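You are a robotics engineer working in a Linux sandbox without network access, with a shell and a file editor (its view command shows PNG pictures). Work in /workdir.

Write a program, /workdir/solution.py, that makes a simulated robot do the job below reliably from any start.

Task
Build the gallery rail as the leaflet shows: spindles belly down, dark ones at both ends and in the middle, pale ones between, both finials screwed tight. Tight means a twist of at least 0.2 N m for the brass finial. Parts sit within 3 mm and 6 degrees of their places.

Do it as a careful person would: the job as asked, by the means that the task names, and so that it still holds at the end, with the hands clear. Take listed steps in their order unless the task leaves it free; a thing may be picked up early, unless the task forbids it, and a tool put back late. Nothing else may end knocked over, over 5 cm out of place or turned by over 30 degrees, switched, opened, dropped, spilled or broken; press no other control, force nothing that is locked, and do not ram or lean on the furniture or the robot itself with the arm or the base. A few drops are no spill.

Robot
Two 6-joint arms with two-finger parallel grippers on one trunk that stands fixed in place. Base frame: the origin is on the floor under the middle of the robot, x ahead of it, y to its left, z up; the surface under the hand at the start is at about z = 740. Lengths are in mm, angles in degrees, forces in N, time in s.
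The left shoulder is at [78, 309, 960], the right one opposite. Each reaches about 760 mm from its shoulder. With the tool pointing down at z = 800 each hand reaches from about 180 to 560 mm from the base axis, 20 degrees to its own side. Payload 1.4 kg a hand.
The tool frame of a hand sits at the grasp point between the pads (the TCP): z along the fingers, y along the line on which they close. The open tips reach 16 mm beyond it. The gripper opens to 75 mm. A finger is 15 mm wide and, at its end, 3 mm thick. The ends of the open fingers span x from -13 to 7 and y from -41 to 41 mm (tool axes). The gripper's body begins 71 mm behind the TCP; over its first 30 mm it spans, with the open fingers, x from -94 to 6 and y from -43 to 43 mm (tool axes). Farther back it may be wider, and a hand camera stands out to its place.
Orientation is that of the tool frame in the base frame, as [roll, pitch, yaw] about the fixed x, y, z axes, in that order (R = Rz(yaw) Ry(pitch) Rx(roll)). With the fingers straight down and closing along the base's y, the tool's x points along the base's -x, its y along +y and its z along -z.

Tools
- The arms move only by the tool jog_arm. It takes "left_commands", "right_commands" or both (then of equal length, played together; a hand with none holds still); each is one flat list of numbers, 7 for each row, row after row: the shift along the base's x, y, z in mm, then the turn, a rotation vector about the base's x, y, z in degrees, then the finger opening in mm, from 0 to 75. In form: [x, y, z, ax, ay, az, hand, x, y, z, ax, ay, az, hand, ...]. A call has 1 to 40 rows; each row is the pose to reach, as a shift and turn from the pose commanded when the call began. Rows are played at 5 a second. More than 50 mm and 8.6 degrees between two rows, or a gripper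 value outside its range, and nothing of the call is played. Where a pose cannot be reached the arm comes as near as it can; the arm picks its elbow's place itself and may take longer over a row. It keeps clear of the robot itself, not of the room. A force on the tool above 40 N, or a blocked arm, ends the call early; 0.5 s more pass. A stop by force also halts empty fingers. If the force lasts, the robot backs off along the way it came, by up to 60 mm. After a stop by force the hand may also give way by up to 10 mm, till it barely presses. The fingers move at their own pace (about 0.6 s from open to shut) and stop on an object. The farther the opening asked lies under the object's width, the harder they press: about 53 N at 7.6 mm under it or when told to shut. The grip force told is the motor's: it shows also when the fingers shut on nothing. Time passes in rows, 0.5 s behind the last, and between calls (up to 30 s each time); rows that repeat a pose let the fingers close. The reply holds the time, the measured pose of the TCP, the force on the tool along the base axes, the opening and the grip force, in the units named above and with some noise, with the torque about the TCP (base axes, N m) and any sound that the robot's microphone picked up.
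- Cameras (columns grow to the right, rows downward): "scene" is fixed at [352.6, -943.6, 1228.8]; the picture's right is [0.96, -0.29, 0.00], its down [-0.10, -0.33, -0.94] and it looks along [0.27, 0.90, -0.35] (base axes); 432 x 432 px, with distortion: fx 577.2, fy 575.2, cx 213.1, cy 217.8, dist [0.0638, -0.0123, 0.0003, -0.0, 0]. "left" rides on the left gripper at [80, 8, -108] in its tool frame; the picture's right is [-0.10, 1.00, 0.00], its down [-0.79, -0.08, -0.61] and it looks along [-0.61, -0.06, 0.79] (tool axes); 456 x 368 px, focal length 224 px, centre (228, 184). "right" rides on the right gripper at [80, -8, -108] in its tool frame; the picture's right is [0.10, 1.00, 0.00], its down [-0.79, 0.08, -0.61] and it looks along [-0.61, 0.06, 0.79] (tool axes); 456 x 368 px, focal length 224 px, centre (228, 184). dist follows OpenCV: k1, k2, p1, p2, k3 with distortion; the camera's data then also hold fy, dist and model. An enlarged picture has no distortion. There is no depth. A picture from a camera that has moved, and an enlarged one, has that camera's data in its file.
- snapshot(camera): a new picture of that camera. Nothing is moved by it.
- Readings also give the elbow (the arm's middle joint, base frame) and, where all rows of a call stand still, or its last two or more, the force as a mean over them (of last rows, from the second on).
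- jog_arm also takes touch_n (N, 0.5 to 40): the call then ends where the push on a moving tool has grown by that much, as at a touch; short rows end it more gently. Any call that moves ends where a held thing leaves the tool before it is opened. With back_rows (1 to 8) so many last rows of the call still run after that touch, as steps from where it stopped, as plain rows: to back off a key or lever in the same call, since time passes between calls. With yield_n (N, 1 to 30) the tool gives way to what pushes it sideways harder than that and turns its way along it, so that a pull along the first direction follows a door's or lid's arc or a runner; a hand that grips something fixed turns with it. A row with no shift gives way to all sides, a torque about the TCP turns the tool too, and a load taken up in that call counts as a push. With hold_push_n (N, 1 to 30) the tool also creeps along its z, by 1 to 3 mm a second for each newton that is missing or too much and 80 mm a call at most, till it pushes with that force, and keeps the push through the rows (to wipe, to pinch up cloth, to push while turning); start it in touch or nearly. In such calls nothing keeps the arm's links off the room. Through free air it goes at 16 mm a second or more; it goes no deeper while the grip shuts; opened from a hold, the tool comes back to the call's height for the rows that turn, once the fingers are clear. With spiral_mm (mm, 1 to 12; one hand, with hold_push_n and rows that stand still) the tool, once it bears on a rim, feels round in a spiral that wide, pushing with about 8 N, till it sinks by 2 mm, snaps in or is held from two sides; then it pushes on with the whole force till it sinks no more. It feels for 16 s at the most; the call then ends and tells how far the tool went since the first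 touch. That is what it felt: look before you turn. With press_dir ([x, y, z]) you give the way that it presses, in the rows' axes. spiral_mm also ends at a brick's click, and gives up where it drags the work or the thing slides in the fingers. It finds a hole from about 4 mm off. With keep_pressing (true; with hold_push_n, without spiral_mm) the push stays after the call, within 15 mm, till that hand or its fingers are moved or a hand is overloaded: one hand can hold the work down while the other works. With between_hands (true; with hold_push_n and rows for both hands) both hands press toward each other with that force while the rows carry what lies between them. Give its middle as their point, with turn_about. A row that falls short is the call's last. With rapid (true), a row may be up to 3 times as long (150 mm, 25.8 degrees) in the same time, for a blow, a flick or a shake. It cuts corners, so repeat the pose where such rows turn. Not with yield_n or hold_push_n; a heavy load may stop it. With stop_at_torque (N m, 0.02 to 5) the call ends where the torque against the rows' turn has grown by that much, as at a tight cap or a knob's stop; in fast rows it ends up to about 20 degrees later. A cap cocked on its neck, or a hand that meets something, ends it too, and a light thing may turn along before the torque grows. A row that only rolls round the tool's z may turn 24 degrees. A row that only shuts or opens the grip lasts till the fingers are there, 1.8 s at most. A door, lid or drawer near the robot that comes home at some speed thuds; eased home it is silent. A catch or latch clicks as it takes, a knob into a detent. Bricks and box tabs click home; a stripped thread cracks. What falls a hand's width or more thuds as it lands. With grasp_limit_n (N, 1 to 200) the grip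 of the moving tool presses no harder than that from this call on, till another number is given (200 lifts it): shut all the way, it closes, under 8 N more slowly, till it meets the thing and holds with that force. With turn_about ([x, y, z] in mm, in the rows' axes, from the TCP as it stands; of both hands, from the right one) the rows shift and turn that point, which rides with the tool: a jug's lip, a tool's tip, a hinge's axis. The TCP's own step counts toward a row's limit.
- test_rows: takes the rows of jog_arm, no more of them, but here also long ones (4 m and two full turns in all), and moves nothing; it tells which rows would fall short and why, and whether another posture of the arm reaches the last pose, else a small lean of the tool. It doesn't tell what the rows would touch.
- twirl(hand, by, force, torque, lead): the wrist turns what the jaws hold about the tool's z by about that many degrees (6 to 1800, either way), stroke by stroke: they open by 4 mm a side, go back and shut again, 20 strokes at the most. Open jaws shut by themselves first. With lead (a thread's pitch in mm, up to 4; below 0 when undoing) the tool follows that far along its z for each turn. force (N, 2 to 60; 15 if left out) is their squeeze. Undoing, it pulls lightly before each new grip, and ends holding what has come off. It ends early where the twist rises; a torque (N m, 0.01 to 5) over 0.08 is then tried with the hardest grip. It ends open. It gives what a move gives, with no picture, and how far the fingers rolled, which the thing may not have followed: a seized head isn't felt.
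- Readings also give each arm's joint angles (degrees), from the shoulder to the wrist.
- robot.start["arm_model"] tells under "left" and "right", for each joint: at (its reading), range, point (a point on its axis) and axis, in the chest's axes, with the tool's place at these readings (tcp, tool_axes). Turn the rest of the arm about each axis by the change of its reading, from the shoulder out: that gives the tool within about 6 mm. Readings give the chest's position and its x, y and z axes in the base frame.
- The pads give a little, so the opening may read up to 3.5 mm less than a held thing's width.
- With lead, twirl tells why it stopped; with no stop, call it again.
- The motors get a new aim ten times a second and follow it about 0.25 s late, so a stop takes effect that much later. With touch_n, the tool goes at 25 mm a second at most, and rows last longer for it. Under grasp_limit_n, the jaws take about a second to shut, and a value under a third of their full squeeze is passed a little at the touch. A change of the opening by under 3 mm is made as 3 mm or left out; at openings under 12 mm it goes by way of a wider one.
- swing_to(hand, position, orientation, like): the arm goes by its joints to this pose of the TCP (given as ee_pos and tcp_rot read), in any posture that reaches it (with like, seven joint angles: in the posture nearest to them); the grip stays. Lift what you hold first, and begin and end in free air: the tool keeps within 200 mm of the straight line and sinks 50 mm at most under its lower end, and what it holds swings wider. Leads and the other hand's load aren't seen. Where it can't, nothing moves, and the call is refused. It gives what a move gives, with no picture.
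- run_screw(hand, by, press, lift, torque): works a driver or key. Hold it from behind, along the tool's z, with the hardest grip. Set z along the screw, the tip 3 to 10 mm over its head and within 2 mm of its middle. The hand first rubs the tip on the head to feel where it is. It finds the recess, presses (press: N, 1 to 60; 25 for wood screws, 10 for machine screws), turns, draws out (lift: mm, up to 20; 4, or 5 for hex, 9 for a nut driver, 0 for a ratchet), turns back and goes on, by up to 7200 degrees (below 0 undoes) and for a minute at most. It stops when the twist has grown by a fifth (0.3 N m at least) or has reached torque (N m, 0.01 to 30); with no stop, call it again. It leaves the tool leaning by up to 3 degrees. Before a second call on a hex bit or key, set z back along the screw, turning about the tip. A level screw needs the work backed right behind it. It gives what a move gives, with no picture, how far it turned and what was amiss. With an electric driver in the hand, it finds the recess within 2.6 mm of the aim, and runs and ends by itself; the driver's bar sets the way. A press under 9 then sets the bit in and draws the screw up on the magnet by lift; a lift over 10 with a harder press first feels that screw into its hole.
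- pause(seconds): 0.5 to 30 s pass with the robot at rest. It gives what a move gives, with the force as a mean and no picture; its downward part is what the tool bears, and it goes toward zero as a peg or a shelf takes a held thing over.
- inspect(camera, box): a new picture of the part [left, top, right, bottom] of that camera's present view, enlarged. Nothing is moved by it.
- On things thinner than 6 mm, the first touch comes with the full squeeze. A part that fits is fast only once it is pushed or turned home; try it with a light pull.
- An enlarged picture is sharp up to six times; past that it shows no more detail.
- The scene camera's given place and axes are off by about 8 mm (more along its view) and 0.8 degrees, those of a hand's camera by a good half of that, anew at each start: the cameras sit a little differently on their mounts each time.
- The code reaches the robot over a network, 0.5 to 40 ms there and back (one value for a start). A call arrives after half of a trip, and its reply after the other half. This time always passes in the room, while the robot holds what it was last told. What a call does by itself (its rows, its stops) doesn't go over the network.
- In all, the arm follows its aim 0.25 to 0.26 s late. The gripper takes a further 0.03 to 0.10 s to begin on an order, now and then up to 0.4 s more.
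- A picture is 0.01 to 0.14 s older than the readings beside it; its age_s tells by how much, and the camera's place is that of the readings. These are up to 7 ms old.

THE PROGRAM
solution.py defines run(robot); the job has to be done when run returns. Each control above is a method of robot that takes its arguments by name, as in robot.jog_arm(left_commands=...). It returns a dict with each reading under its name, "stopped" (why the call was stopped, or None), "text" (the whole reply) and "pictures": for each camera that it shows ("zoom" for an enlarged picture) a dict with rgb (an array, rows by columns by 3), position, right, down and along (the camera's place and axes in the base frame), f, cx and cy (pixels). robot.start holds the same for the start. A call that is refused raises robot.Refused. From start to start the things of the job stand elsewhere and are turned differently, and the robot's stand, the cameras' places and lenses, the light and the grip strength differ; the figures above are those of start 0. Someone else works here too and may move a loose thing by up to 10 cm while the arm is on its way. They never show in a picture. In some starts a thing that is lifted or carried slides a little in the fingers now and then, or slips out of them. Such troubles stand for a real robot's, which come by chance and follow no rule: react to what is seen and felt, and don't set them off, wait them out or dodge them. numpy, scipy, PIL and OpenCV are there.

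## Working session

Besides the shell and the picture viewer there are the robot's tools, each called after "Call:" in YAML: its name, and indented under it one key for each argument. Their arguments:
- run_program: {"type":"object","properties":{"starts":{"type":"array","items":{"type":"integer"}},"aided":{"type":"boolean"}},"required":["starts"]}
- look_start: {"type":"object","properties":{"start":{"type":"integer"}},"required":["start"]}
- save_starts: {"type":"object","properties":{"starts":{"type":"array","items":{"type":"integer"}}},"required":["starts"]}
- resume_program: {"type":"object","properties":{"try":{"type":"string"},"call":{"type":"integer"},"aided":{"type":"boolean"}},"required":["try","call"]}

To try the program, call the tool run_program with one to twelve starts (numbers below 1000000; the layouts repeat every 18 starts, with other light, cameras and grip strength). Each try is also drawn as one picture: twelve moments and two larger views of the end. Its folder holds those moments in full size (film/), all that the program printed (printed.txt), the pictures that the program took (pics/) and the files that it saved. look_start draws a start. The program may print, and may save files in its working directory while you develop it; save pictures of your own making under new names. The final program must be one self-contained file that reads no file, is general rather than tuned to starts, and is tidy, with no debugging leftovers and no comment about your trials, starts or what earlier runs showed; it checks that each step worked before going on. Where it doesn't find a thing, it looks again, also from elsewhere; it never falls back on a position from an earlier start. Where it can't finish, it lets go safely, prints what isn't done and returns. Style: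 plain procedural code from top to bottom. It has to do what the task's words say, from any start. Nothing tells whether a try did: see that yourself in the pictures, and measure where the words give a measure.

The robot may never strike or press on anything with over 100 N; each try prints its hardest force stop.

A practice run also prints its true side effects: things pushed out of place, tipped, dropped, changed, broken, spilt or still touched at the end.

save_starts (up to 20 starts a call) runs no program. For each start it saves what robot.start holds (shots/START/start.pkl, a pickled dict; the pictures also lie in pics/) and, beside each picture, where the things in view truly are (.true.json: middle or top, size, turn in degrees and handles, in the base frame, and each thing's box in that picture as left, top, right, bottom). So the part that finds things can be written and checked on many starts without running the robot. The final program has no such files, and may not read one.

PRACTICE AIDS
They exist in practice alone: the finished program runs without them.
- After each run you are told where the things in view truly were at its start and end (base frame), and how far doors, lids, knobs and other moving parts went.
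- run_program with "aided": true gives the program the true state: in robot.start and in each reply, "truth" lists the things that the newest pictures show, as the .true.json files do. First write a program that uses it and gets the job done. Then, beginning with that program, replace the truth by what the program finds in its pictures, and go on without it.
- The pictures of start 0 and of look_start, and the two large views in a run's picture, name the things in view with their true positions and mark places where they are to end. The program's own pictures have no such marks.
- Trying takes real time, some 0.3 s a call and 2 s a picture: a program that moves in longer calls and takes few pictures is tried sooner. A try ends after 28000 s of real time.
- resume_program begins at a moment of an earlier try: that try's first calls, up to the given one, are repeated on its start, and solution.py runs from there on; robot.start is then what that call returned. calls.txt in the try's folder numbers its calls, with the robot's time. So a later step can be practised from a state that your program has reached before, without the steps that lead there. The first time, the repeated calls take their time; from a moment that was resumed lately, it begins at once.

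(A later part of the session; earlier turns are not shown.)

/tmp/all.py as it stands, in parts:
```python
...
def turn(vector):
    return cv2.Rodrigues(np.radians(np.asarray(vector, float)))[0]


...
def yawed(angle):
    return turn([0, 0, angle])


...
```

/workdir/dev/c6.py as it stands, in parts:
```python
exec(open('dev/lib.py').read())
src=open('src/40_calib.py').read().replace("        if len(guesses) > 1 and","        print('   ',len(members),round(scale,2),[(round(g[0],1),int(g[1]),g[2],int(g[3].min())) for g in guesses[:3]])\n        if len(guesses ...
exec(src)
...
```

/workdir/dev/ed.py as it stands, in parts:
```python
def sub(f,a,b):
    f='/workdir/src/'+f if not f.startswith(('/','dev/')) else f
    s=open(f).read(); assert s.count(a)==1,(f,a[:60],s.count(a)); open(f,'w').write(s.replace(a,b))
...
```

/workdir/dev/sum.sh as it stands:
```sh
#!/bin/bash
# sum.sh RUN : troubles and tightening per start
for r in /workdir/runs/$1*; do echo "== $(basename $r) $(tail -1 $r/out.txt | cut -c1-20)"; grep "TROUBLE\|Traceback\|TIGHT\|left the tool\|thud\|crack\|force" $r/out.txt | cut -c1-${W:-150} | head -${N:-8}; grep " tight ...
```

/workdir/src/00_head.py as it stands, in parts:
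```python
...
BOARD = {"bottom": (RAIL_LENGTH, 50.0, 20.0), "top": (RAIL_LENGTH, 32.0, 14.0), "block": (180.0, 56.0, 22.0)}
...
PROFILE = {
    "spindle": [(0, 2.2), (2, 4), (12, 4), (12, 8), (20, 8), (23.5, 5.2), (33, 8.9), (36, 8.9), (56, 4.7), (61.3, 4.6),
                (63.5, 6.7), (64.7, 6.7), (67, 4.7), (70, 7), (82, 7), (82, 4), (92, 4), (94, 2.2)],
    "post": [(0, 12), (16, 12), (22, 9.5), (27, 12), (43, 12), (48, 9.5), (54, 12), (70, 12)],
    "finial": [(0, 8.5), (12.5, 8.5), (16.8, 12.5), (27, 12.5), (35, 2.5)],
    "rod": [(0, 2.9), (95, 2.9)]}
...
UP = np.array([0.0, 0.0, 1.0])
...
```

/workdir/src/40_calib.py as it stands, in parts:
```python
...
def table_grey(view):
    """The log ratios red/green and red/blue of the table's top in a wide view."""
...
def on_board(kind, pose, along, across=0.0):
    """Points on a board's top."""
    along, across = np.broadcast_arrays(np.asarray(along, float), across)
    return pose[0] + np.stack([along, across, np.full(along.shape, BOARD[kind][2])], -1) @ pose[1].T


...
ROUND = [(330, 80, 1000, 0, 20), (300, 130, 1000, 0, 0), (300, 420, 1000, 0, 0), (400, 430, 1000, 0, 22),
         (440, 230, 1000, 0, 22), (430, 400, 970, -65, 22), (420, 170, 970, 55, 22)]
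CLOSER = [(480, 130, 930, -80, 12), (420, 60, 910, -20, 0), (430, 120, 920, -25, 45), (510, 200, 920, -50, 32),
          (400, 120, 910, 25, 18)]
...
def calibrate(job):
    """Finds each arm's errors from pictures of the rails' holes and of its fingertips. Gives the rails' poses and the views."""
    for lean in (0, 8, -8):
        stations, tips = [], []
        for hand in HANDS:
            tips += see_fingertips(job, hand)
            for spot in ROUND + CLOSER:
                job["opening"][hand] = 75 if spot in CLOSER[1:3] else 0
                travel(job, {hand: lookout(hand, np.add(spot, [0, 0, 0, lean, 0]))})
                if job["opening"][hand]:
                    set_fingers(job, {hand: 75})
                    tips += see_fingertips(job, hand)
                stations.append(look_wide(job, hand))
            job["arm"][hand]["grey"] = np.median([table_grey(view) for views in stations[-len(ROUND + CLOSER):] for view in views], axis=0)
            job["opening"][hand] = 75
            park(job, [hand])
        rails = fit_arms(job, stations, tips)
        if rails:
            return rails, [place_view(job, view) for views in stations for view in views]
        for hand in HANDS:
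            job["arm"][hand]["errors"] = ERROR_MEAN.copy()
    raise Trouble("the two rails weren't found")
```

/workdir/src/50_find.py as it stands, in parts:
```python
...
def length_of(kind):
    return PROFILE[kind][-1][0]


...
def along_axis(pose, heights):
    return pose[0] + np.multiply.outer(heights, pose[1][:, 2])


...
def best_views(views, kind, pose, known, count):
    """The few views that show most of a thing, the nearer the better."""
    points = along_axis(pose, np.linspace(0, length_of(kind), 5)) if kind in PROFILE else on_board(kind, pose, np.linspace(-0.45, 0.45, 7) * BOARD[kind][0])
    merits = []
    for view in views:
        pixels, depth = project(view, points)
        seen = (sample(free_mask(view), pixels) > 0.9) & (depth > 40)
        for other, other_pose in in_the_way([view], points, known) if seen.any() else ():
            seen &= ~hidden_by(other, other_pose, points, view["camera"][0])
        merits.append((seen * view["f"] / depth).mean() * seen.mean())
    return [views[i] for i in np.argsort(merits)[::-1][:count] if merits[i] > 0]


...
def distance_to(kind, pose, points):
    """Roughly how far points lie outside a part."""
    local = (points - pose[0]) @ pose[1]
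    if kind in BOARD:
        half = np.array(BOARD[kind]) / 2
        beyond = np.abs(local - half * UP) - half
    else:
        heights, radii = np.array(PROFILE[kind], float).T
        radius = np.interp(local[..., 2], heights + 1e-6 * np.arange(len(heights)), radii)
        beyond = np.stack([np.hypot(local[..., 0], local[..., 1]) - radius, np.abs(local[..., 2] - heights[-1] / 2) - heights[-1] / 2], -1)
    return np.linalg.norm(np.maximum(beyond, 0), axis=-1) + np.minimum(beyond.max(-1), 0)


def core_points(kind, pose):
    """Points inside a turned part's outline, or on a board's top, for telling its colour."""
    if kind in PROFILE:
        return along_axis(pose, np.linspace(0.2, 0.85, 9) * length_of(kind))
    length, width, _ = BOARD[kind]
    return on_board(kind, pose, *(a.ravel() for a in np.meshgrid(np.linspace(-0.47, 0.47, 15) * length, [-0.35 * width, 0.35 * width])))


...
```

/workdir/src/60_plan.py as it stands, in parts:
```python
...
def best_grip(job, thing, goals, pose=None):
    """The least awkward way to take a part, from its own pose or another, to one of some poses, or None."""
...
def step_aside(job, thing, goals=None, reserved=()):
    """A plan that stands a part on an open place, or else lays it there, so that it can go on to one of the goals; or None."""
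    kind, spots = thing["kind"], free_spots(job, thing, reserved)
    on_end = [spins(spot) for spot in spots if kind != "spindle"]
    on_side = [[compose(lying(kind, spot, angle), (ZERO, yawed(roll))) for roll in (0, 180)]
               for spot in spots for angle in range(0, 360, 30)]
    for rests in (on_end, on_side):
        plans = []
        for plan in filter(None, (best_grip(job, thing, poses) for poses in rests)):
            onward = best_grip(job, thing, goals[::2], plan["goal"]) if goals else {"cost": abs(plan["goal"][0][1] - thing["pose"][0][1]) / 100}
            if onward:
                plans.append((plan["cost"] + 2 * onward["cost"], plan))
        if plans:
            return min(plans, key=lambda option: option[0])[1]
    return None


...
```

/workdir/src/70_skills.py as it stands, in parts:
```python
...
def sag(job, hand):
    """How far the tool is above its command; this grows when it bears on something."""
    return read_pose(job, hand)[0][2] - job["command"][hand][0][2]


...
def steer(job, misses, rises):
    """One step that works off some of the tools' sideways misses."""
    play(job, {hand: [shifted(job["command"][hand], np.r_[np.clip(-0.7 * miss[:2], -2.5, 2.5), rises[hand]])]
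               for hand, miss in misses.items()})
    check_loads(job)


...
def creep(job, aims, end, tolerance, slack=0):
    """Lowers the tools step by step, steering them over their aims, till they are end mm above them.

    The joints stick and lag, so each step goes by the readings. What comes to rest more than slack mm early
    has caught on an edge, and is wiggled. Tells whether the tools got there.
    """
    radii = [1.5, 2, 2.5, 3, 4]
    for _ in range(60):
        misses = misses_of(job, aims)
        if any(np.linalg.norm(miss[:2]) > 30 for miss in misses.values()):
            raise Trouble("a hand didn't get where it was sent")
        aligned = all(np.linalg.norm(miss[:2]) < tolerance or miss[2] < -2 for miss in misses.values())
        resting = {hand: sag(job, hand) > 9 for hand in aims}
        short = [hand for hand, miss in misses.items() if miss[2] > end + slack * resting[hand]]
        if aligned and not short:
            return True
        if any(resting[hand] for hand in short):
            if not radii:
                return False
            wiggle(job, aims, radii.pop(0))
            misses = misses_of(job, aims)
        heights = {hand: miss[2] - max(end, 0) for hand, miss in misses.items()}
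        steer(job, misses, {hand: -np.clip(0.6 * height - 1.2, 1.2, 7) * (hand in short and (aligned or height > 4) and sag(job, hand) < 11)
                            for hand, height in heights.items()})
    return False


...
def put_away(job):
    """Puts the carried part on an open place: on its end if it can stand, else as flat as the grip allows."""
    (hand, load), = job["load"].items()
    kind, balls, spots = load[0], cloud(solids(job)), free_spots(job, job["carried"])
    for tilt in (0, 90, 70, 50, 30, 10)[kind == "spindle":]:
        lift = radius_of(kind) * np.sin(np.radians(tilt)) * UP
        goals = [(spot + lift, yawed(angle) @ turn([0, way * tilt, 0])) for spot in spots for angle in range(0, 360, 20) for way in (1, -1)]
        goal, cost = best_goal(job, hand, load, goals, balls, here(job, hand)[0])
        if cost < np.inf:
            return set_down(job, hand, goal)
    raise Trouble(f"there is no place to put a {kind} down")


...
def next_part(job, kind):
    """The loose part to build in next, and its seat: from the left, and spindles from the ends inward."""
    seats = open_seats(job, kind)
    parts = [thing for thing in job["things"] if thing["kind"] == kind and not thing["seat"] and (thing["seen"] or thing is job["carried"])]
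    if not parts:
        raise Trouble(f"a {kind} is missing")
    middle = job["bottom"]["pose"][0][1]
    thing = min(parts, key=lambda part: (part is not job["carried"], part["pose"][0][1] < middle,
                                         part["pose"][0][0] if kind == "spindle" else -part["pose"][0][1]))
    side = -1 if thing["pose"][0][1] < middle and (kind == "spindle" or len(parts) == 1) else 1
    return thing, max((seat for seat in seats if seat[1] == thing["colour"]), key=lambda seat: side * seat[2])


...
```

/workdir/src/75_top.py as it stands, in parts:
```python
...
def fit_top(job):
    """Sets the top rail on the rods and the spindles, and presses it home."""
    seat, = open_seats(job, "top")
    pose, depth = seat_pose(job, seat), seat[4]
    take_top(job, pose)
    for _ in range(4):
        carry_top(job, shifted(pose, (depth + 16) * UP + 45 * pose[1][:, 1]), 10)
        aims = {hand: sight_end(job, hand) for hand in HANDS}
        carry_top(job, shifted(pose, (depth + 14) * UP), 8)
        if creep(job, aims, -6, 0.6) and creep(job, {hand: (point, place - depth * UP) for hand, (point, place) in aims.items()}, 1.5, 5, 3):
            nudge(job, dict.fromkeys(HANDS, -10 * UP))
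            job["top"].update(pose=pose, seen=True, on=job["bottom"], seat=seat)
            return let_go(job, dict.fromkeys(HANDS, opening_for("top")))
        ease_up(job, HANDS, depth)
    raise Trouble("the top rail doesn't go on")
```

```bash
cd /workdir && cat > /tmp/e1.py <<'EOF'
exec(open('dev/ed.py').read())
sub('40_calib.py','''            job["arm"][hand]["grey"] = np.median([table_grey(view) for views in stations[-len(ROUND + CLOSER):] for view in views], axis=0)
''','''            greys = [table_grey(view) for views in stations for view in views if view["hand"] == hand]
            job["arm"][hand]["grey"] = np.median(greys, axis=0)
''')
sub('50_find.py','''    points = along_axis(pose, np.linspace(0, length_of(kind), 5)) if kind in PROFILE else on_board(kind, pose, np.linspace(-0.45, 0.45, 7) * BOARD[kind][0])
''','''    points = (along_axis(pose, np.linspace(0, length_of(kind), 5)) if kind in PROFILE
              else on_board(kind, pose, np.linspace(-0.45, 0.45, 7) * BOARD[kind][0]))
''')
sub('50_find.py','''        beyond = np.stack([np.hypot(local[..., 0], local[..., 1]) - radius, np.abs(local[..., 2] - heights[-1] / 2) - heights[-1] / 2], -1)
''','''        half = heights[-1] / 2
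        beyond = np.stack([np.hypot(local[..., 0], local[..., 1]) - radius, np.abs(local[..., 2] - half) - half], -1)
''')
sub('50_find.py','''    return on_board(kind, pose, *(a.ravel() for a in np.meshgrid(np.linspace(-0.47, 0.47, 15) * length, [-0.35 * width, 0.35 * width])))
''','''    along, across = np.meshgrid(np.linspace(-0.47, 0.47, 15) * length, [-0.35 * width, 0.35 * width])
    return on_board(kind, pose, along.ravel(), across.ravel())
''')
sub('60_plan.py','''            onward = best_grip(job, thing, goals[::2], plan["goal"]) if goals else {"cost": abs(plan["goal"][0][1] - thing["pose"][0][1]) / 100}
''','''            onward = (best_grip(job, thing, goals[::2], plan["goal"]) if goals
                      else {"cost": abs(plan["goal"][0][1] - thing["pose"][0][1]) / 100})
''')
sub('70_skills.py','''        steer(job, misses, {hand: -np.clip(0.6 * height - 1.2, 1.2, 7) * (hand in short and (aligned or height > 4) and sag(job, hand) < 11)
                            for hand, height in heights.items()})
''','''        sinking = [hand for hand in short if (aligned or heights[hand] > 4) and sag(job, hand) < 11]
        steer(job, misses, {hand: -np.clip(0.6 * height - 1.2, 1.2, 7) * (hand in sinking) for hand, height in heights.items()})
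''')
sub('70_skills.py','''        goals = [(spot + lift, yawed(angle) @ turn([0, way * tilt, 0])) for spot in spots for angle in range(0, 360, 20) for way in (1, -1)]
''','''        goals = [(spot + lift, yawed(angle) @ turn([0, way * tilt, 0]))
                 for spot in spots for angle in range(0, 360, 20) for way in (1, -1)]
''')
sub('70_skills.py','''    parts = [thing for thing in job["things"] if thing["kind"] == kind and not thing["seat"] and (thing["seen"] or thing is job["carried"])]
''','''    parts = [thing for thing in job["things"]
             if thing["kind"] == kind and not thing["seat"] and (thing["seen"] or thing is job["carried"])]
''')
sub('75_top.py','''        if creep(job, aims, -6, 0.6) and creep(job, {hand: (point, place - depth * UP) for hand, (point, place) in aims.items()}, 1.5, 5, 3):
''','''        home = {hand: (point, place - depth * UP) for hand, (point, place) in aims.items()}
        if creep(job, aims, -6, 0.6) and creep(job, home, 1.5, 5, 3):
''')
EOF
python3 /tmp/e1.py; awk 'length>135{print FILENAME":"FNR}' src/*.py; dev/build.sh dev/full.py && rm -rf src_bak_046 && cp -r src src_bak_050
```

```text
(no output)
```

Call:
run_program:
  starts: [92,93,94,96,99,100,101,104]

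```text
start 92: the program ran to its end; ended at 1437 s after 1182 calls; force stops 0; side effects: none; picture: runs/050_start92/film.png
truly, at the start (base frame, mm): bottom rail middle [541.0, -82.0, 798.0], turned -89.0 degrees; top rail middle [440.0, -79.0, 747.0], turned -93.0 degrees; end post middle [621.0, 86.0, 775.0], turned 100.0 degrees; end post middle [736.0, -357.0, 775.0], turned 25.0 degrees; dark spindle middle [450.0, 231.0, 797.0], turned -88.0 degrees; pale spindle middle [494.0, 233.0, 797.0], turned -88.0 degrees; pale spindle middle [513.0, -399.0, 797.0], turned -98.0 degrees; dark spindle middle [470.0, -393.0, 797.0], turned -98.0 degrees; dark spindle middle [538.0, 235.0, 797.0], turned -88.0 degrees; pale spindle middle [426.0, -387.0, 797.0], turned -98.0 degrees; pale spindle middle [582.0, 237.0, 797.0], turned -88.0 degrees; dark spindle middle [557.0, -405.0, 797.0], turned -98.0 degrees; brass finial middle [362.0, 245.0, 757.0], turned -58.0 degrees; brass finial middle [355.0, -424.0, 753.0], turned 70.0 degrees; spindle block middle [516.0, 234.0, 751.0], turned -88.0 degrees; spindle block middle [491.0, -396.0, 751.0], turned -98.0 degrees
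truly, at the end (base frame, mm): bottom rail middle [436.0, -64.0, 798.0], turned -91.0 degrees; top rail middle [436.0, -65.0, 837.0], turned -90.0 degrees; end post middle [437.0, 151.0, 795.0], turned 99.0 degrees; end post middle [434.0, -280.0, 795.0], turned 39.0 degrees; dark spindle middle [437.0, 102.0, 795.0], turned -104.0 degrees; pale spindle middle [437.0, 55.0, 795.0], turned -104.0 degrees; pale spindle middle [435.0, -136.0, 795.0], turned -54.0 degrees; dark spindle middle [434.0, -232.0, 795.0], turned -69.0 degrees; dark spindle middle [436.0, -41.0, 795.0], turned -133.0 degrees; pale spindle middle [435.0, -184.0, 795.0], turned -64.0 degrees; pale spindle middle [436.0, 7.0, 795.0], turned -129.0 degrees; dark spindle middle [436.0, -89.0, 795.0], turned -54.0 degrees; brass finial middle [438.0, 151.0, 861.0], turned 132.0 degrees; brass finial middle [433.0, -279.0, 861.0], turned 33.0 degrees; spindle block middle [489.0, -395.0, 751.0], turned -98.0 degrees; spindle block middle [515.0, 235.0, 751.0], turned -88.0 degrees
The gallery rail is built, and both finials are tight.

start 93: the program ran to its end; ended at 1410 s after 1162 calls; force stops 0; side effects: none; picture: runs/050_start93/film.png
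truly, at the start (base frame, mm): bottom rail middle [563.0, -80.0, 798.0], turned -92.0 degrees; top rail middle [461.0, -74.0, 747.0], turned -91.0 degrees; end post middle [347.0, 120.0, 775.0], turned 148.0 degrees; end post middle [628.0, -301.0, 775.0], turned -129.0 degrees; dark spindle middle [466.0, 235.0, 797.0], turned -92.0 degrees; pale spindle middle [510.0, 234.0, 797.0], turned -92.0 degrees; pale spindle middle [507.0, -417.0, 797.0], turned -105.0 degrees; dark spindle middle [464.0, -406.0, 797.0], turned -105.0 degrees; dark spindle middle [554.0, 232.0, 797.0], turned -92.0 degrees; pale spindle middle [422.0, -395.0, 797.0], turned -105.0 degrees; pale spindle middle [598.0, 231.0, 797.0], turned -92.0 degrees; dark spindle middle [549.0, -429.0, 797.0], turned -105.0 degrees; brass finial middle [580.0, 343.0, 757.0], turned -111.0 degrees; brass finial middle [405.0, -521.0, 757.0], turned -111.0 degrees; spindle block middle [486.0, -412.0, 751.0], turned -105.0 degrees; spindle block middle [532.0, 233.0, 751.0], turned -92.0 degrees
truly, at the end (base frame, mm): bottom rail middle [439.0, -65.0, 798.0], turned -90.0 degrees; top rail middle [438.0, -66.0, 837.0], turned -89.0 degrees; end post middle [437.0, 150.0, 795.0], turned 167.0 degrees; end post middle [439.0, -280.0, 795.0], turned -129.0 degrees; dark spindle middle [437.0, 102.0, 795.0], turned -93.0 degrees; pale spindle middle [438.0, 54.0, 795.0], turned -101.0 degrees; pale spindle middle [439.0, -137.0, 795.0], turned -60.0 degrees; dark spindle middle [440.0, -233.0, 795.0], turned -77.0 degrees; dark spindle middle [438.0, -41.0, 795.0], turned -146.0 degrees; pale spindle middle [440.0, -185.0, 795.0], turned -74.0 degrees; pale spindle middle [438.0, 6.0, 795.0],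 turned -127.0 degrees; dark spindle middle [439.0, -89.0, 795.0], turned -56.0 degrees; brass finial middle [437.0, 150.0, 861.0], turned 92.0 degrees; brass finial middle [440.0, -280.0, 861.0], turned 107.0 degrees; spindle block middle [484.0, -411.0, 751.0], turned -105.0 degrees; spindle block middle [530.0, 233.0, 751.0], turned -92.0 degrees
The gallery rail is built, and both finials are tight.

start 94: the program ran to its end; ended at 1455 s after 1180 calls; force stops 0; side effects: none; picture: runs/050_start94/film.png
truly, at the start (base frame, mm): bottom rail middle [541.0, -85.0, 798.0], turned -82.0 degrees; top rail middle [412.0, -76.0, 747.0], turned -82.0 degrees; end post middle [561.0, 291.0, 775.0], turned 78.0 degrees; end post middle [341.0, -504.0, 775.0], turned -78.0 degrees; dark spindle middle [509.0, 199.0, 797.0], turned -86.0 degrees; pale spindle middle [552.0, 203.0, 797.0], turned -86.0 degrees; pale spindle middle [555.0, -402.0, 797.0], turned -91.0 degrees; dark spindle middle [511.0, -401.0, 797.0], turned -91.0 degrees; dark spindle middle [596.0, 206.0, 797.0], turned -86.0 degrees; pale spindle middle [467.0, -401.0, 797.0], turned -91.0 degrees; pale spindle middle [640.0, 209.0, 797.0], turned -86.0 degrees; dark spindle middle [599.0, -402.0, 797.0], turned -91.0 degrees; brass finial middle [478.0, 341.0, 757.0], turned -91.0 degrees; brass finial middle [511.0, -472.0, 757.0], turned -116.0 degrees; spindle block middle [574.0, 204.0, 751.0], turned -86.0 degrees; spindle block middle [533.0, -401.0, 751.0], turned -91.0 degrees
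truly, at the end (base frame, mm): bottom rail middle [451.0, -105.0, 798.0], turned -88.0 degrees; top rail middle [450.0, -106.0, 837.0], turned -88.0 degrees; end post middle [445.0, 110.0, 795.0], turned 38.0 degrees; end post middle [457.0, -320.0, 795.0], turned -18.0 degrees; dark spindle middle [446.0, 62.0, 795.0], turned -115.0 degrees; pale spindle middle [447.0, 14.0, 795.0], turned -114.0 degrees; pale spindle middle [452.0, -177.0, 795.0], turned -58.0 degrees; dark spindle middle [455.0, -272.0, 795.0], turned -75.0 degrees; dark spindle middle [450.0, -81.0, 795.0], turned -116.0 degrees; pale spindle middle [454.0, -225.0, 795.0], turned -58.0 degrees; pale spindle middle [449.0, -34.0, 795.0], turned -133.0 degrees; dark spindle middle [451.0, -129.0, 795.0], turned -44.0 degrees; brass finial middle [445.0, 110.0, 861.0], turned 109.0 degrees; brass finial middle [456.0, -320.0, 861.0], turned 85.0 degrees; spindle block middle [530.0, -401.0, 751.0], turned -91.0 degrees; spindle block middle [572.0, 204.0, 751.0], turned -85.0 degrees
The gallery rail is built, and both finials are tight.

start 96: the program ran to its end; ended at 1685 s after 1414 calls; force stops 0; side effects: none; picture: runs/050_start96/film.png
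truly, at the start (base frame, mm): bottom rail middle [552.0, -20.0, 798.0], turned -85.0 degrees; top rail middle [437.0, 10.0, 747.0], turned -100.0 degrees; end post middle [315.0, 289.0, 775.0], turned 29.0 degrees; end post middle [774.0, -261.0, 775.0], turned -41.0 degrees; dark spindle middle [467.0, 308.0, 797.0], turned -92.0 degrees; pale spindle middle [511.0, 307.0, 797.0], turned -92.0 degrees; pale spindle middle [535.0, -316.0, 797.0], turned -88.0 degrees; dark spindle middle [491.0, -317.0, 797.0], turned -88.0 degrees; dark spindle middle [555.0, 306.0, 797.0], turned -92.0 degrees; pale spindle middle [447.0, -319.0, 797.0], turned -88.0 degrees; pale spindle middle [599.0, 304.0, 797.0], turned -92.0 degrees; dark spindle middle [579.0, -314.0, 797.0], turned -88.0 degrees; brass finial middle [478.0, 390.0, 753.0], turned 48.0 degrees; brass finial middle [519.0, -445.0, 757.0], turned -61.0 degrees; spindle block middle [533.0, 306.0, 751.0], turned -92.0 degrees; spindle block middle [513.0, -317.0, 751.0], turned -88.0 degrees
truly, at the end (base frame, mm): bottom rail middle [544.0, -6.0, 761.0], turned -91.0 degrees; top rail middle [586.0, -7.0, 756.0], turned -92.0 degrees; end post middle [550.0, 209.0, 760.0], turned 97.0 degrees; end post middle [539.0, -221.0, 760.0], turned -100.0 degrees; dark spindle middle [549.0, 161.0, 760.0], turned -90.0 degrees; pale spindle middle [548.0, 113.0, 760.0], turned -87.0 degrees; pale spindle middle [543.0, -78.0, 760.0], turned -96.0 degrees; dark spindle middle [540.0, -173.0, 760.0], turned -96.0 degrees; dark spindle middle [545.0, 18.0, 760.0], turned -87.0 degrees; pale spindle middle [541.0, -125.0, 760.0], turned -96.0 degrees; pale spindle middle [547.0, 66.0, 760.0], turned -87.0 degrees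; dark spindle middle [544.0, -30.0, 760.0], turned -95.0 degrees; brass finial middle [350.0, 133.0, 753.0], turned 73.0 degrees; brass finial middle [519.0, -445.0, 757.0], turned -61.0 degrees; spindle block middle [510.0, -316.0, 751.0], turned -88.0 degrees; spindle block middle [531.0, 307.0, 751.0], turned -92.0 degrees
Looking again: a finial isn't where it was.
Looking again: a hand didn't get where it was sent.
Looking again: the bottom rail is missing.
Looking again: the place for a finial can't be made out.
Looking again: the place for a finial can't be made out.
Looking again: the bottom rail is missing.
Looking again: the place for a finial can't be made out.
Looking again: the place for a finial can't be made out.
Looking again: the bottom rail is missing.
Looking again: the place for a finial can't be made out.
Looking again: the place for a finial can't be made out.
Looking again: the bottom rail is missing.
Not done: 2 finial(s) not set.

start 99: the program ran to its end; ended at 1411 s after 1142 calls; force stops 0; side effects: none; picture: runs/050_start99/film.png
truly, at the start (base frame, mm): bottom rail middle [591.0, -51.0, 798.0], turned -97.0 degrees; top rail middle [444.0, -3.0, 747.0], turned -82.0 degrees; end post middle [548.0, 352.0, 775.0], turned -149.0 degrees; end post middle [422.0, -321.0, 775.0], turned -66.0 degrees; dark spindle middle [388.0, 288.0, 797.0], turned -90.0 degrees; pale spindle middle [432.0, 288.0, 797.0], turned -90.0 degrees; pale spindle middle [557.0, -383.0, 797.0], turned -91.0 degrees; dark spindle middle [513.0, -382.0, 797.0], turned -91.0 degrees; dark spindle middle [476.0, 287.0, 797.0], turned -90.0 degrees; pale spindle middle [469.0, -381.0, 797.0], turned -91.0 degrees; pale spindle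 middle [520.0, 287.0, 797.0], turned -90.0 degrees; dark spindle middle [601.0, -384.0, 797.0], turned -91.0 degrees; brass finial middle [364.0, 346.0, 757.0], turned -92.0 degrees; brass finial middle [371.0, -456.0, 757.0], turned -123.0 degrees; spindle block middle [454.0, 287.0, 751.0], turned -90.0 degrees; spindle block middle [535.0, -382.0, 751.0], turned -91.0 degrees
truly, at the end (base frame, mm): bottom rail middle [438.0, -2.0, 798.0], turned -90.0 degrees; top rail middle [438.0, -3.0, 837.0], turned -90.0 degrees; end post middle [438.0, 212.0, 795.0], turned -171.0 degrees; end post middle [437.0, -217.0, 795.0], turned -51.0 degrees; dark spindle middle [439.0, 164.0, 795.0], turned -104.0 degrees; pale spindle middle [438.0, 117.0, 795.0], turned -120.0 degrees; pale spindle middle [438.0, -74.0, 795.0], turned -46.0 degrees; dark spindle middle [438.0, -170.0, 795.0], turned -61.0 degrees; dark spindle middle [438.0, 21.0, 795.0], turned -120.0 degrees; pale spindle middle [438.0, -122.0, 795.0], turned -46.0 degrees; pale spindle middle [438.0, 69.0, 795.0], turned -120.0 degrees; dark spindle middle [438.0, -27.0, 795.0], turned -46.0 degrees; brass finial middle [439.0, 213.0, 861.0], turned 46.0 degrees; brass finial middle [438.0, -217.0, 861.0], turned 122.0 degrees; spindle block middle [453.0, 288.0, 751.0], turned -90.0 degrees; spindle block middle [531.0, -382.0, 751.0], turned -91.0 degrees
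The gallery rail is built, and both finials are tight.

start 100: the program ran to its end; ended at 1520 s after 1251 calls; force stops 0; side effects: none; picture: runs/050_start100/film.png
truly, at the start (base frame, mm): bottom rail middle [572.0, 119.0, 798.0], turned -95.0 degrees; top rail middle [417.0, 97.0, 747.0], turned -95.0 degrees; end post middle [658.0, 475.0, 775.0], turned -123.0 degrees; end post middle [602.0, -350.0, 775.0], turned -3.0 degrees; dark spindle middle [369.0, 414.0, 797.0], turned -87.0 degrees; pale spindle middle [413.0, 417.0, 797.0], turned -87.0 degrees; pale spindle middle [441.0, -211.0, 797.0], turned -82.0 degrees; dark spindle middle [398.0, -217.0, 797.0], turned -82.0 degrees; dark spindle middle [457.0, 419.0, 797.0], turned -87.0 degrees; pale spindle middle [354.0, -223.0, 797.0], turned -82.0 degrees; pale spindle middle [501.0, 422.0, 797.0], turned -87.0 degrees; dark spindle middle [485.0, -204.0, 797.0], turned -82.0 degrees; brass finial middle [492.0, 485.0, 753.0], turned 19.0 degrees; brass finial middle [450.0, -323.0, 757.0], turned -99.0 degrees; spindle block middle [435.0, 418.0, 751.0], turned -87.0 degrees; spindle block middle [420.0, -214.0, 751.0], turned -82.0 degrees
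truly, at the end (base frame, mm): bottom rail middle [450.0, 100.0, 798.0], turned -90.0 degrees; top rail middle [450.0, 99.0, 837.0], turned -90.0 degrees; end post middle [452.0, 315.0, 795.0], turned -110.0 degrees; end post middle [450.0, -115.0, 795.0], turned 25.0 degrees; dark spindle middle [451.0, 267.0, 795.0], turned -103.0 degrees; pale spindle middle [451.0, 219.0, 795.0], turned -118.0 degrees; dark spindle middle [450.0, -67.0, 795.0], turned -68.0 degrees; dark spindle middle [450.0, 124.0, 795.0], turned -133.0 degrees; pale spindle middle [450.0, -20.0, 795.0], turned -68.0 degrees; pale spindle middle [451.0, 171.0, 795.0], turned -118.0 degrees; brass finial middle [451.0, 315.0, 861.0], turned 45.0 degrees; brass finial middle [449.0, -115.0, 861.0], turned 133.0 degrees; spindle block middle [433.0, 418.0, 751.0], turned -87.0 degrees; spindle block middle [415.0, -215.0, 751.0], turned -82.0 degrees
The gallery rail is built, and both finials are tight.

start 101: the program ran to its end; ended at 1486 s after 1173 calls; force stops 0; side effects: none; picture: runs/050_start101/film.png
truly, at the start (base frame, mm): bottom rail middle [538.0, 24.0, 798.0], turned -86.0 degrees; top rail middle [402.0, 0.0, 747.0], turned -97.0 degrees; end post middle [286.0, 433.0, 775.0], turned -43.0 degrees; end post middle [640.0, -233.0, 775.0], turned 41.0 degrees; dark spindle middle [464.0, 310.0, 797.0], turned -90.0 degrees; pale spindle middle [508.0, 310.0, 797.0], turned -90.0 degrees; pale spindle middle [519.0, -297.0, 797.0], turned -95.0 degrees; dark spindle middle [475.0, -293.0, 797.0], turned -95.0 degrees; dark spindle middle [552.0, 310.0, 797.0], turned -90.0 degrees; pale spindle middle [431.0, -288.0, 797.0], turned -95.0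 degrees; pale spindle middle [596.0, 310.0, 797.0], turned -90.0 degrees; dark spindle middle [562.0, -301.0, 797.0], turned -95.0 degrees; brass finial middle [498.0, 423.0, 753.0], turned 69.0 degrees; brass finial middle [567.0, -410.0, 753.0], turned 152.0 degrees; spindle block middle [530.0, 310.0, 751.0], turned -90.0 degrees; spindle block middle [497.0, -295.0, 751.0], turned -95.0 degrees
truly, at the end (base frame, mm): bottom rail middle [429.0, 7.0, 798.0], turned -90.0 degrees; top rail middle [429.0, 6.0, 837.0], turned -90.0 degrees; end post middle [430.0, 222.0, 795.0], turned -103.0 degrees; end post middle [427.0, -208.0, 795.0], turned 55.0 degrees; pale spindle middle [428.0, -65.0, 795.0], turned -66.0 degrees; dark spindle middle [428.0, -160.0, 795.0], turned -82.0 degrees; dark spindle middle [429.0, 31.0, 795.0], turned -122.0 degrees; pale spindle middle [428.0, -113.0, 795.0], turned -66.0 degrees; pale spindle middle [429.0, 78.0, 795.0], turned -121.0 degrees; dark spindle middle [429.0, -17.0, 795.0], turned -67.0 degrees; brass finial middle [430.0, 222.0, 861.0], turned 1.0 degrees; brass finial middle [427.0, -208.0, 861.0], turned 132.0 degrees; spindle block middle [495.0, -294.0, 751.0], turned -95.0 degrees; spindle block middle [526.0, 310.0, 751.0], turned -90.0 degrees
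The gallery rail is built, and both finials are tight.

start 104: the program ran to its end; ended at 1649 s after 1376 calls; force stops 0; side effects: none; picture: runs/050_start104/film.png
truly, at the start (base frame, mm): bottom rail middle [567.0, -82.0, 798.0], turned -88.0 degrees; top rail middle [429.0, -80.0, 747.0], turned -85.0 degrees; end post middle [500.0, 103.0, 775.0], turned 178.0 degrees; end post middle [268.0, -395.0, 775.0], turned -167.0 degrees; dark spindle middle [440.0, 205.0, 797.0], turned -92.0 degrees; pale spindle middle [484.0, 204.0, 797.0], turned -92.0 degrees; pale spindle middle [590.0, -388.0, 797.0], turned -87.0 degrees; dark spindle middle [546.0, -390.0, 797.0], turned -87.0 degrees; dark spindle middle [528.0, 202.0, 797.0], turned -92.0 degrees; pale spindle middle [502.0, -392.0, 797.0], turned -87.0 degrees; pale spindle middle [572.0, 201.0, 797.0], turned -92.0 degrees; dark spindle middle [634.0, -386.0, 797.0], turned -87.0 degrees; brass finial middle [400.0, 311.0, 753.0], turned 95.0 degrees; brass finial middle [581.0, -525.0, 757.0], turned -52.0 degrees; spindle block middle [506.0, 203.0, 751.0], turned -92.0 degrees; spindle block middle [568.0, -389.0, 751.0], turned -87.0 degrees
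truly, at the end (base frame, mm): bottom rail middle [434.0, -107.0, 798.0], turned -91.0 degrees; top rail middle [433.0, -108.0, 837.0], turned -91.0 degrees; end post middle [436.0, 108.0, 795.0], turned 173.0 degrees; end post middle [432.0, -322.0, 795.0], turned -113.0 degrees; dark spindle middle [671.0, 91.0, 749.0], turned -161.0 degrees; pale spindle middle [435.0, 12.0, 795.0], turned -124.0 degrees; pale spindle middle [433.0, -179.0, 795.0], turned -57.0 degrees; dark spindle middle [432.0, -274.0, 795.0], turned -78.0 degrees; dark spindle middle [434.0, -83.0, 795.0], turned -124.0 degrees; pale spindle middle [433.0, -227.0, 795.0], turned -57.0 degrees; pale spindle middle [435.0, -36.0, 795.0], turned -129.0 degrees; dark spindle middle [434.0, -131.0, 795.0], turned -57.0 degrees; brass finial middle [436.0, 108.0, 861.0], turned -2.0 degrees; brass finial middle [432.0, -322.0, 861.0], turned 154.0 degrees; spindle block middle [564.0, -389.0, 751.0], turned -87.0 degrees; spindle block middle [504.0, 203.0, 751.0], turned -92.0 degrees
The gallery rail is built, and both finials are tight.
```

```bash
cd /workdir && ls runs | tail -20 && wc -l src/*.py && dev/sum.sh 050
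```

```text
045_start71
046_start71
047_start67
047_start72
047_start73
047_start77
047_start80
047_start84
047_start87
047_start88
048_start87
049_start88
050_start100
050_start101
050_start104
050_start92
050_start93
050_start94
050_start96
050_start99
    89 src/00_head.py
   140 src/10_geom.py
   241 src/20_edges.py
   196 src/30_motion.py
   295 src/40_calib.py
   314 src/50_find.py
   239 src/60_plan.py
   428 src/70_skills.py
    88 src/75_top.py
   101 src/80_screw.py
    94 src/90_main.py
  2225 total
== 050_start100 [ 1514 c1249 v178]  
[ 1154 c1036 v166] TIGHT turns 6.43
[ 1512 c1247 v178] TIGHT turns 6.48
   tighten n=5: 0.06 0.26 0.31 0.37 0.53 0.41
   tighten n=26: 0.33 0.29 0.42 0.32 0.36 0.54
== 050_start101 [ 1480 c1171 v178]  
[ 1091 c942 v164] TIGHT turns 6.40
[ 1478 c1169 v178] TIGHT turns 6.43
   tighten n=20: 0.29 0.33 0.36 0.40 0.36 0.43
   tighten n=23: 0.27 0.31 0.41 0.29 0.35 0.46
== 050_start104 [ 1643 c1374 v184]  
[ 1280 c1148 v172] TIGHT turns 6.46
[ 1641 c1372 v184] TIGHT turns 6.81
   tighten n=27: 0.32 0.35 0.36 0.35 0.35 0.41
   tighten n=33: 0.28 0.20 0.28 0.34 0.31 0.25
   tighten n=17: 0.33 0.36 0.28 0.26 0.31 0.31
== 050_start92 [ 1430 c1179 v174]  
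[ 1067 c951 v162] TIGHT turns 6.45
[ 1427 c1177 v174] TIGHT turns 6.43
   tighten n=26: 0.33 0.34 0.31 0.39 0.36 0.44
   tighten n=23: 0.29 0.31 0.36 0.38 0.39 0.42
== 050_start93 [ 1403 c1159 v176]  
[ 1086 c975 v164] TIGHT turns 6.42
[ 1401 c1157 v176] TIGHT turns 6.56
   tighten n=22: 0.33 0.36 0.34 0.34 0.39 0.42
   tighten n=14: 0.34 0.38 0.40 0.32 0.24 0.48
== 050_start94 [ 1450 c1178 v174]  
[ 1107 c967 v162] TIGHT turns 6.38
[ 1448 c1176 v174] TIGHT turns 6.50
   tighten n=19: 0.28 0.26 0.47 0.34 0.36 0.40
   tighten n=27: 0.34 0.29 0.33 0.38 0.40 0.41
== 050_start96 [ 1681 c1414 v480]  
[  801 c794 v154] TROUBLE a finial isn't where it was @ look_again < take < set_aside < bring < fit_part
[  931 c877 v186] TROUBLE a hand didn't get where it was sent @ creep < creep < take < bring < fit_part
[  993 c925 v214] TROUBLE the bottom rail is missing @ build < run < run < <module> < _run_code < _run_module_as_main
[ 1092 c994 v246] TROUBLE the place for a finial can't be made out @ sight < set_in < fit_part < build < run
[ 1167 c1046 v276] TROUBLE the place for a finial can't be made out @ sight < set_in < fit_part < build < run
[ 1230 c1094 v304] TROUBLE the bottom rail is missing @ build < run < run < <module> < _run_code < _run_module_as_main
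[ 1304 c1145 v334] TROUBLE the place for a finial can't be made out @ sight < set_in < fit_part < build < run
[ 1380 c1197 v364] TROUBLE the place for a finial can't be made out @ sight < set_in < fit_part < build < run
== 050_start99 [ 1405 c1140 v174]  
[ 1076 c957 v162] TIGHT turns 6.44
[ 1403 c1138 v174] TIGHT turns 6.46
   tighten n=5: 0.05 0.35 0.31 0.40 0.40 0.42
   tighten n=25: 0.25 0.39 0.29 0.34 0.44 0.35
```

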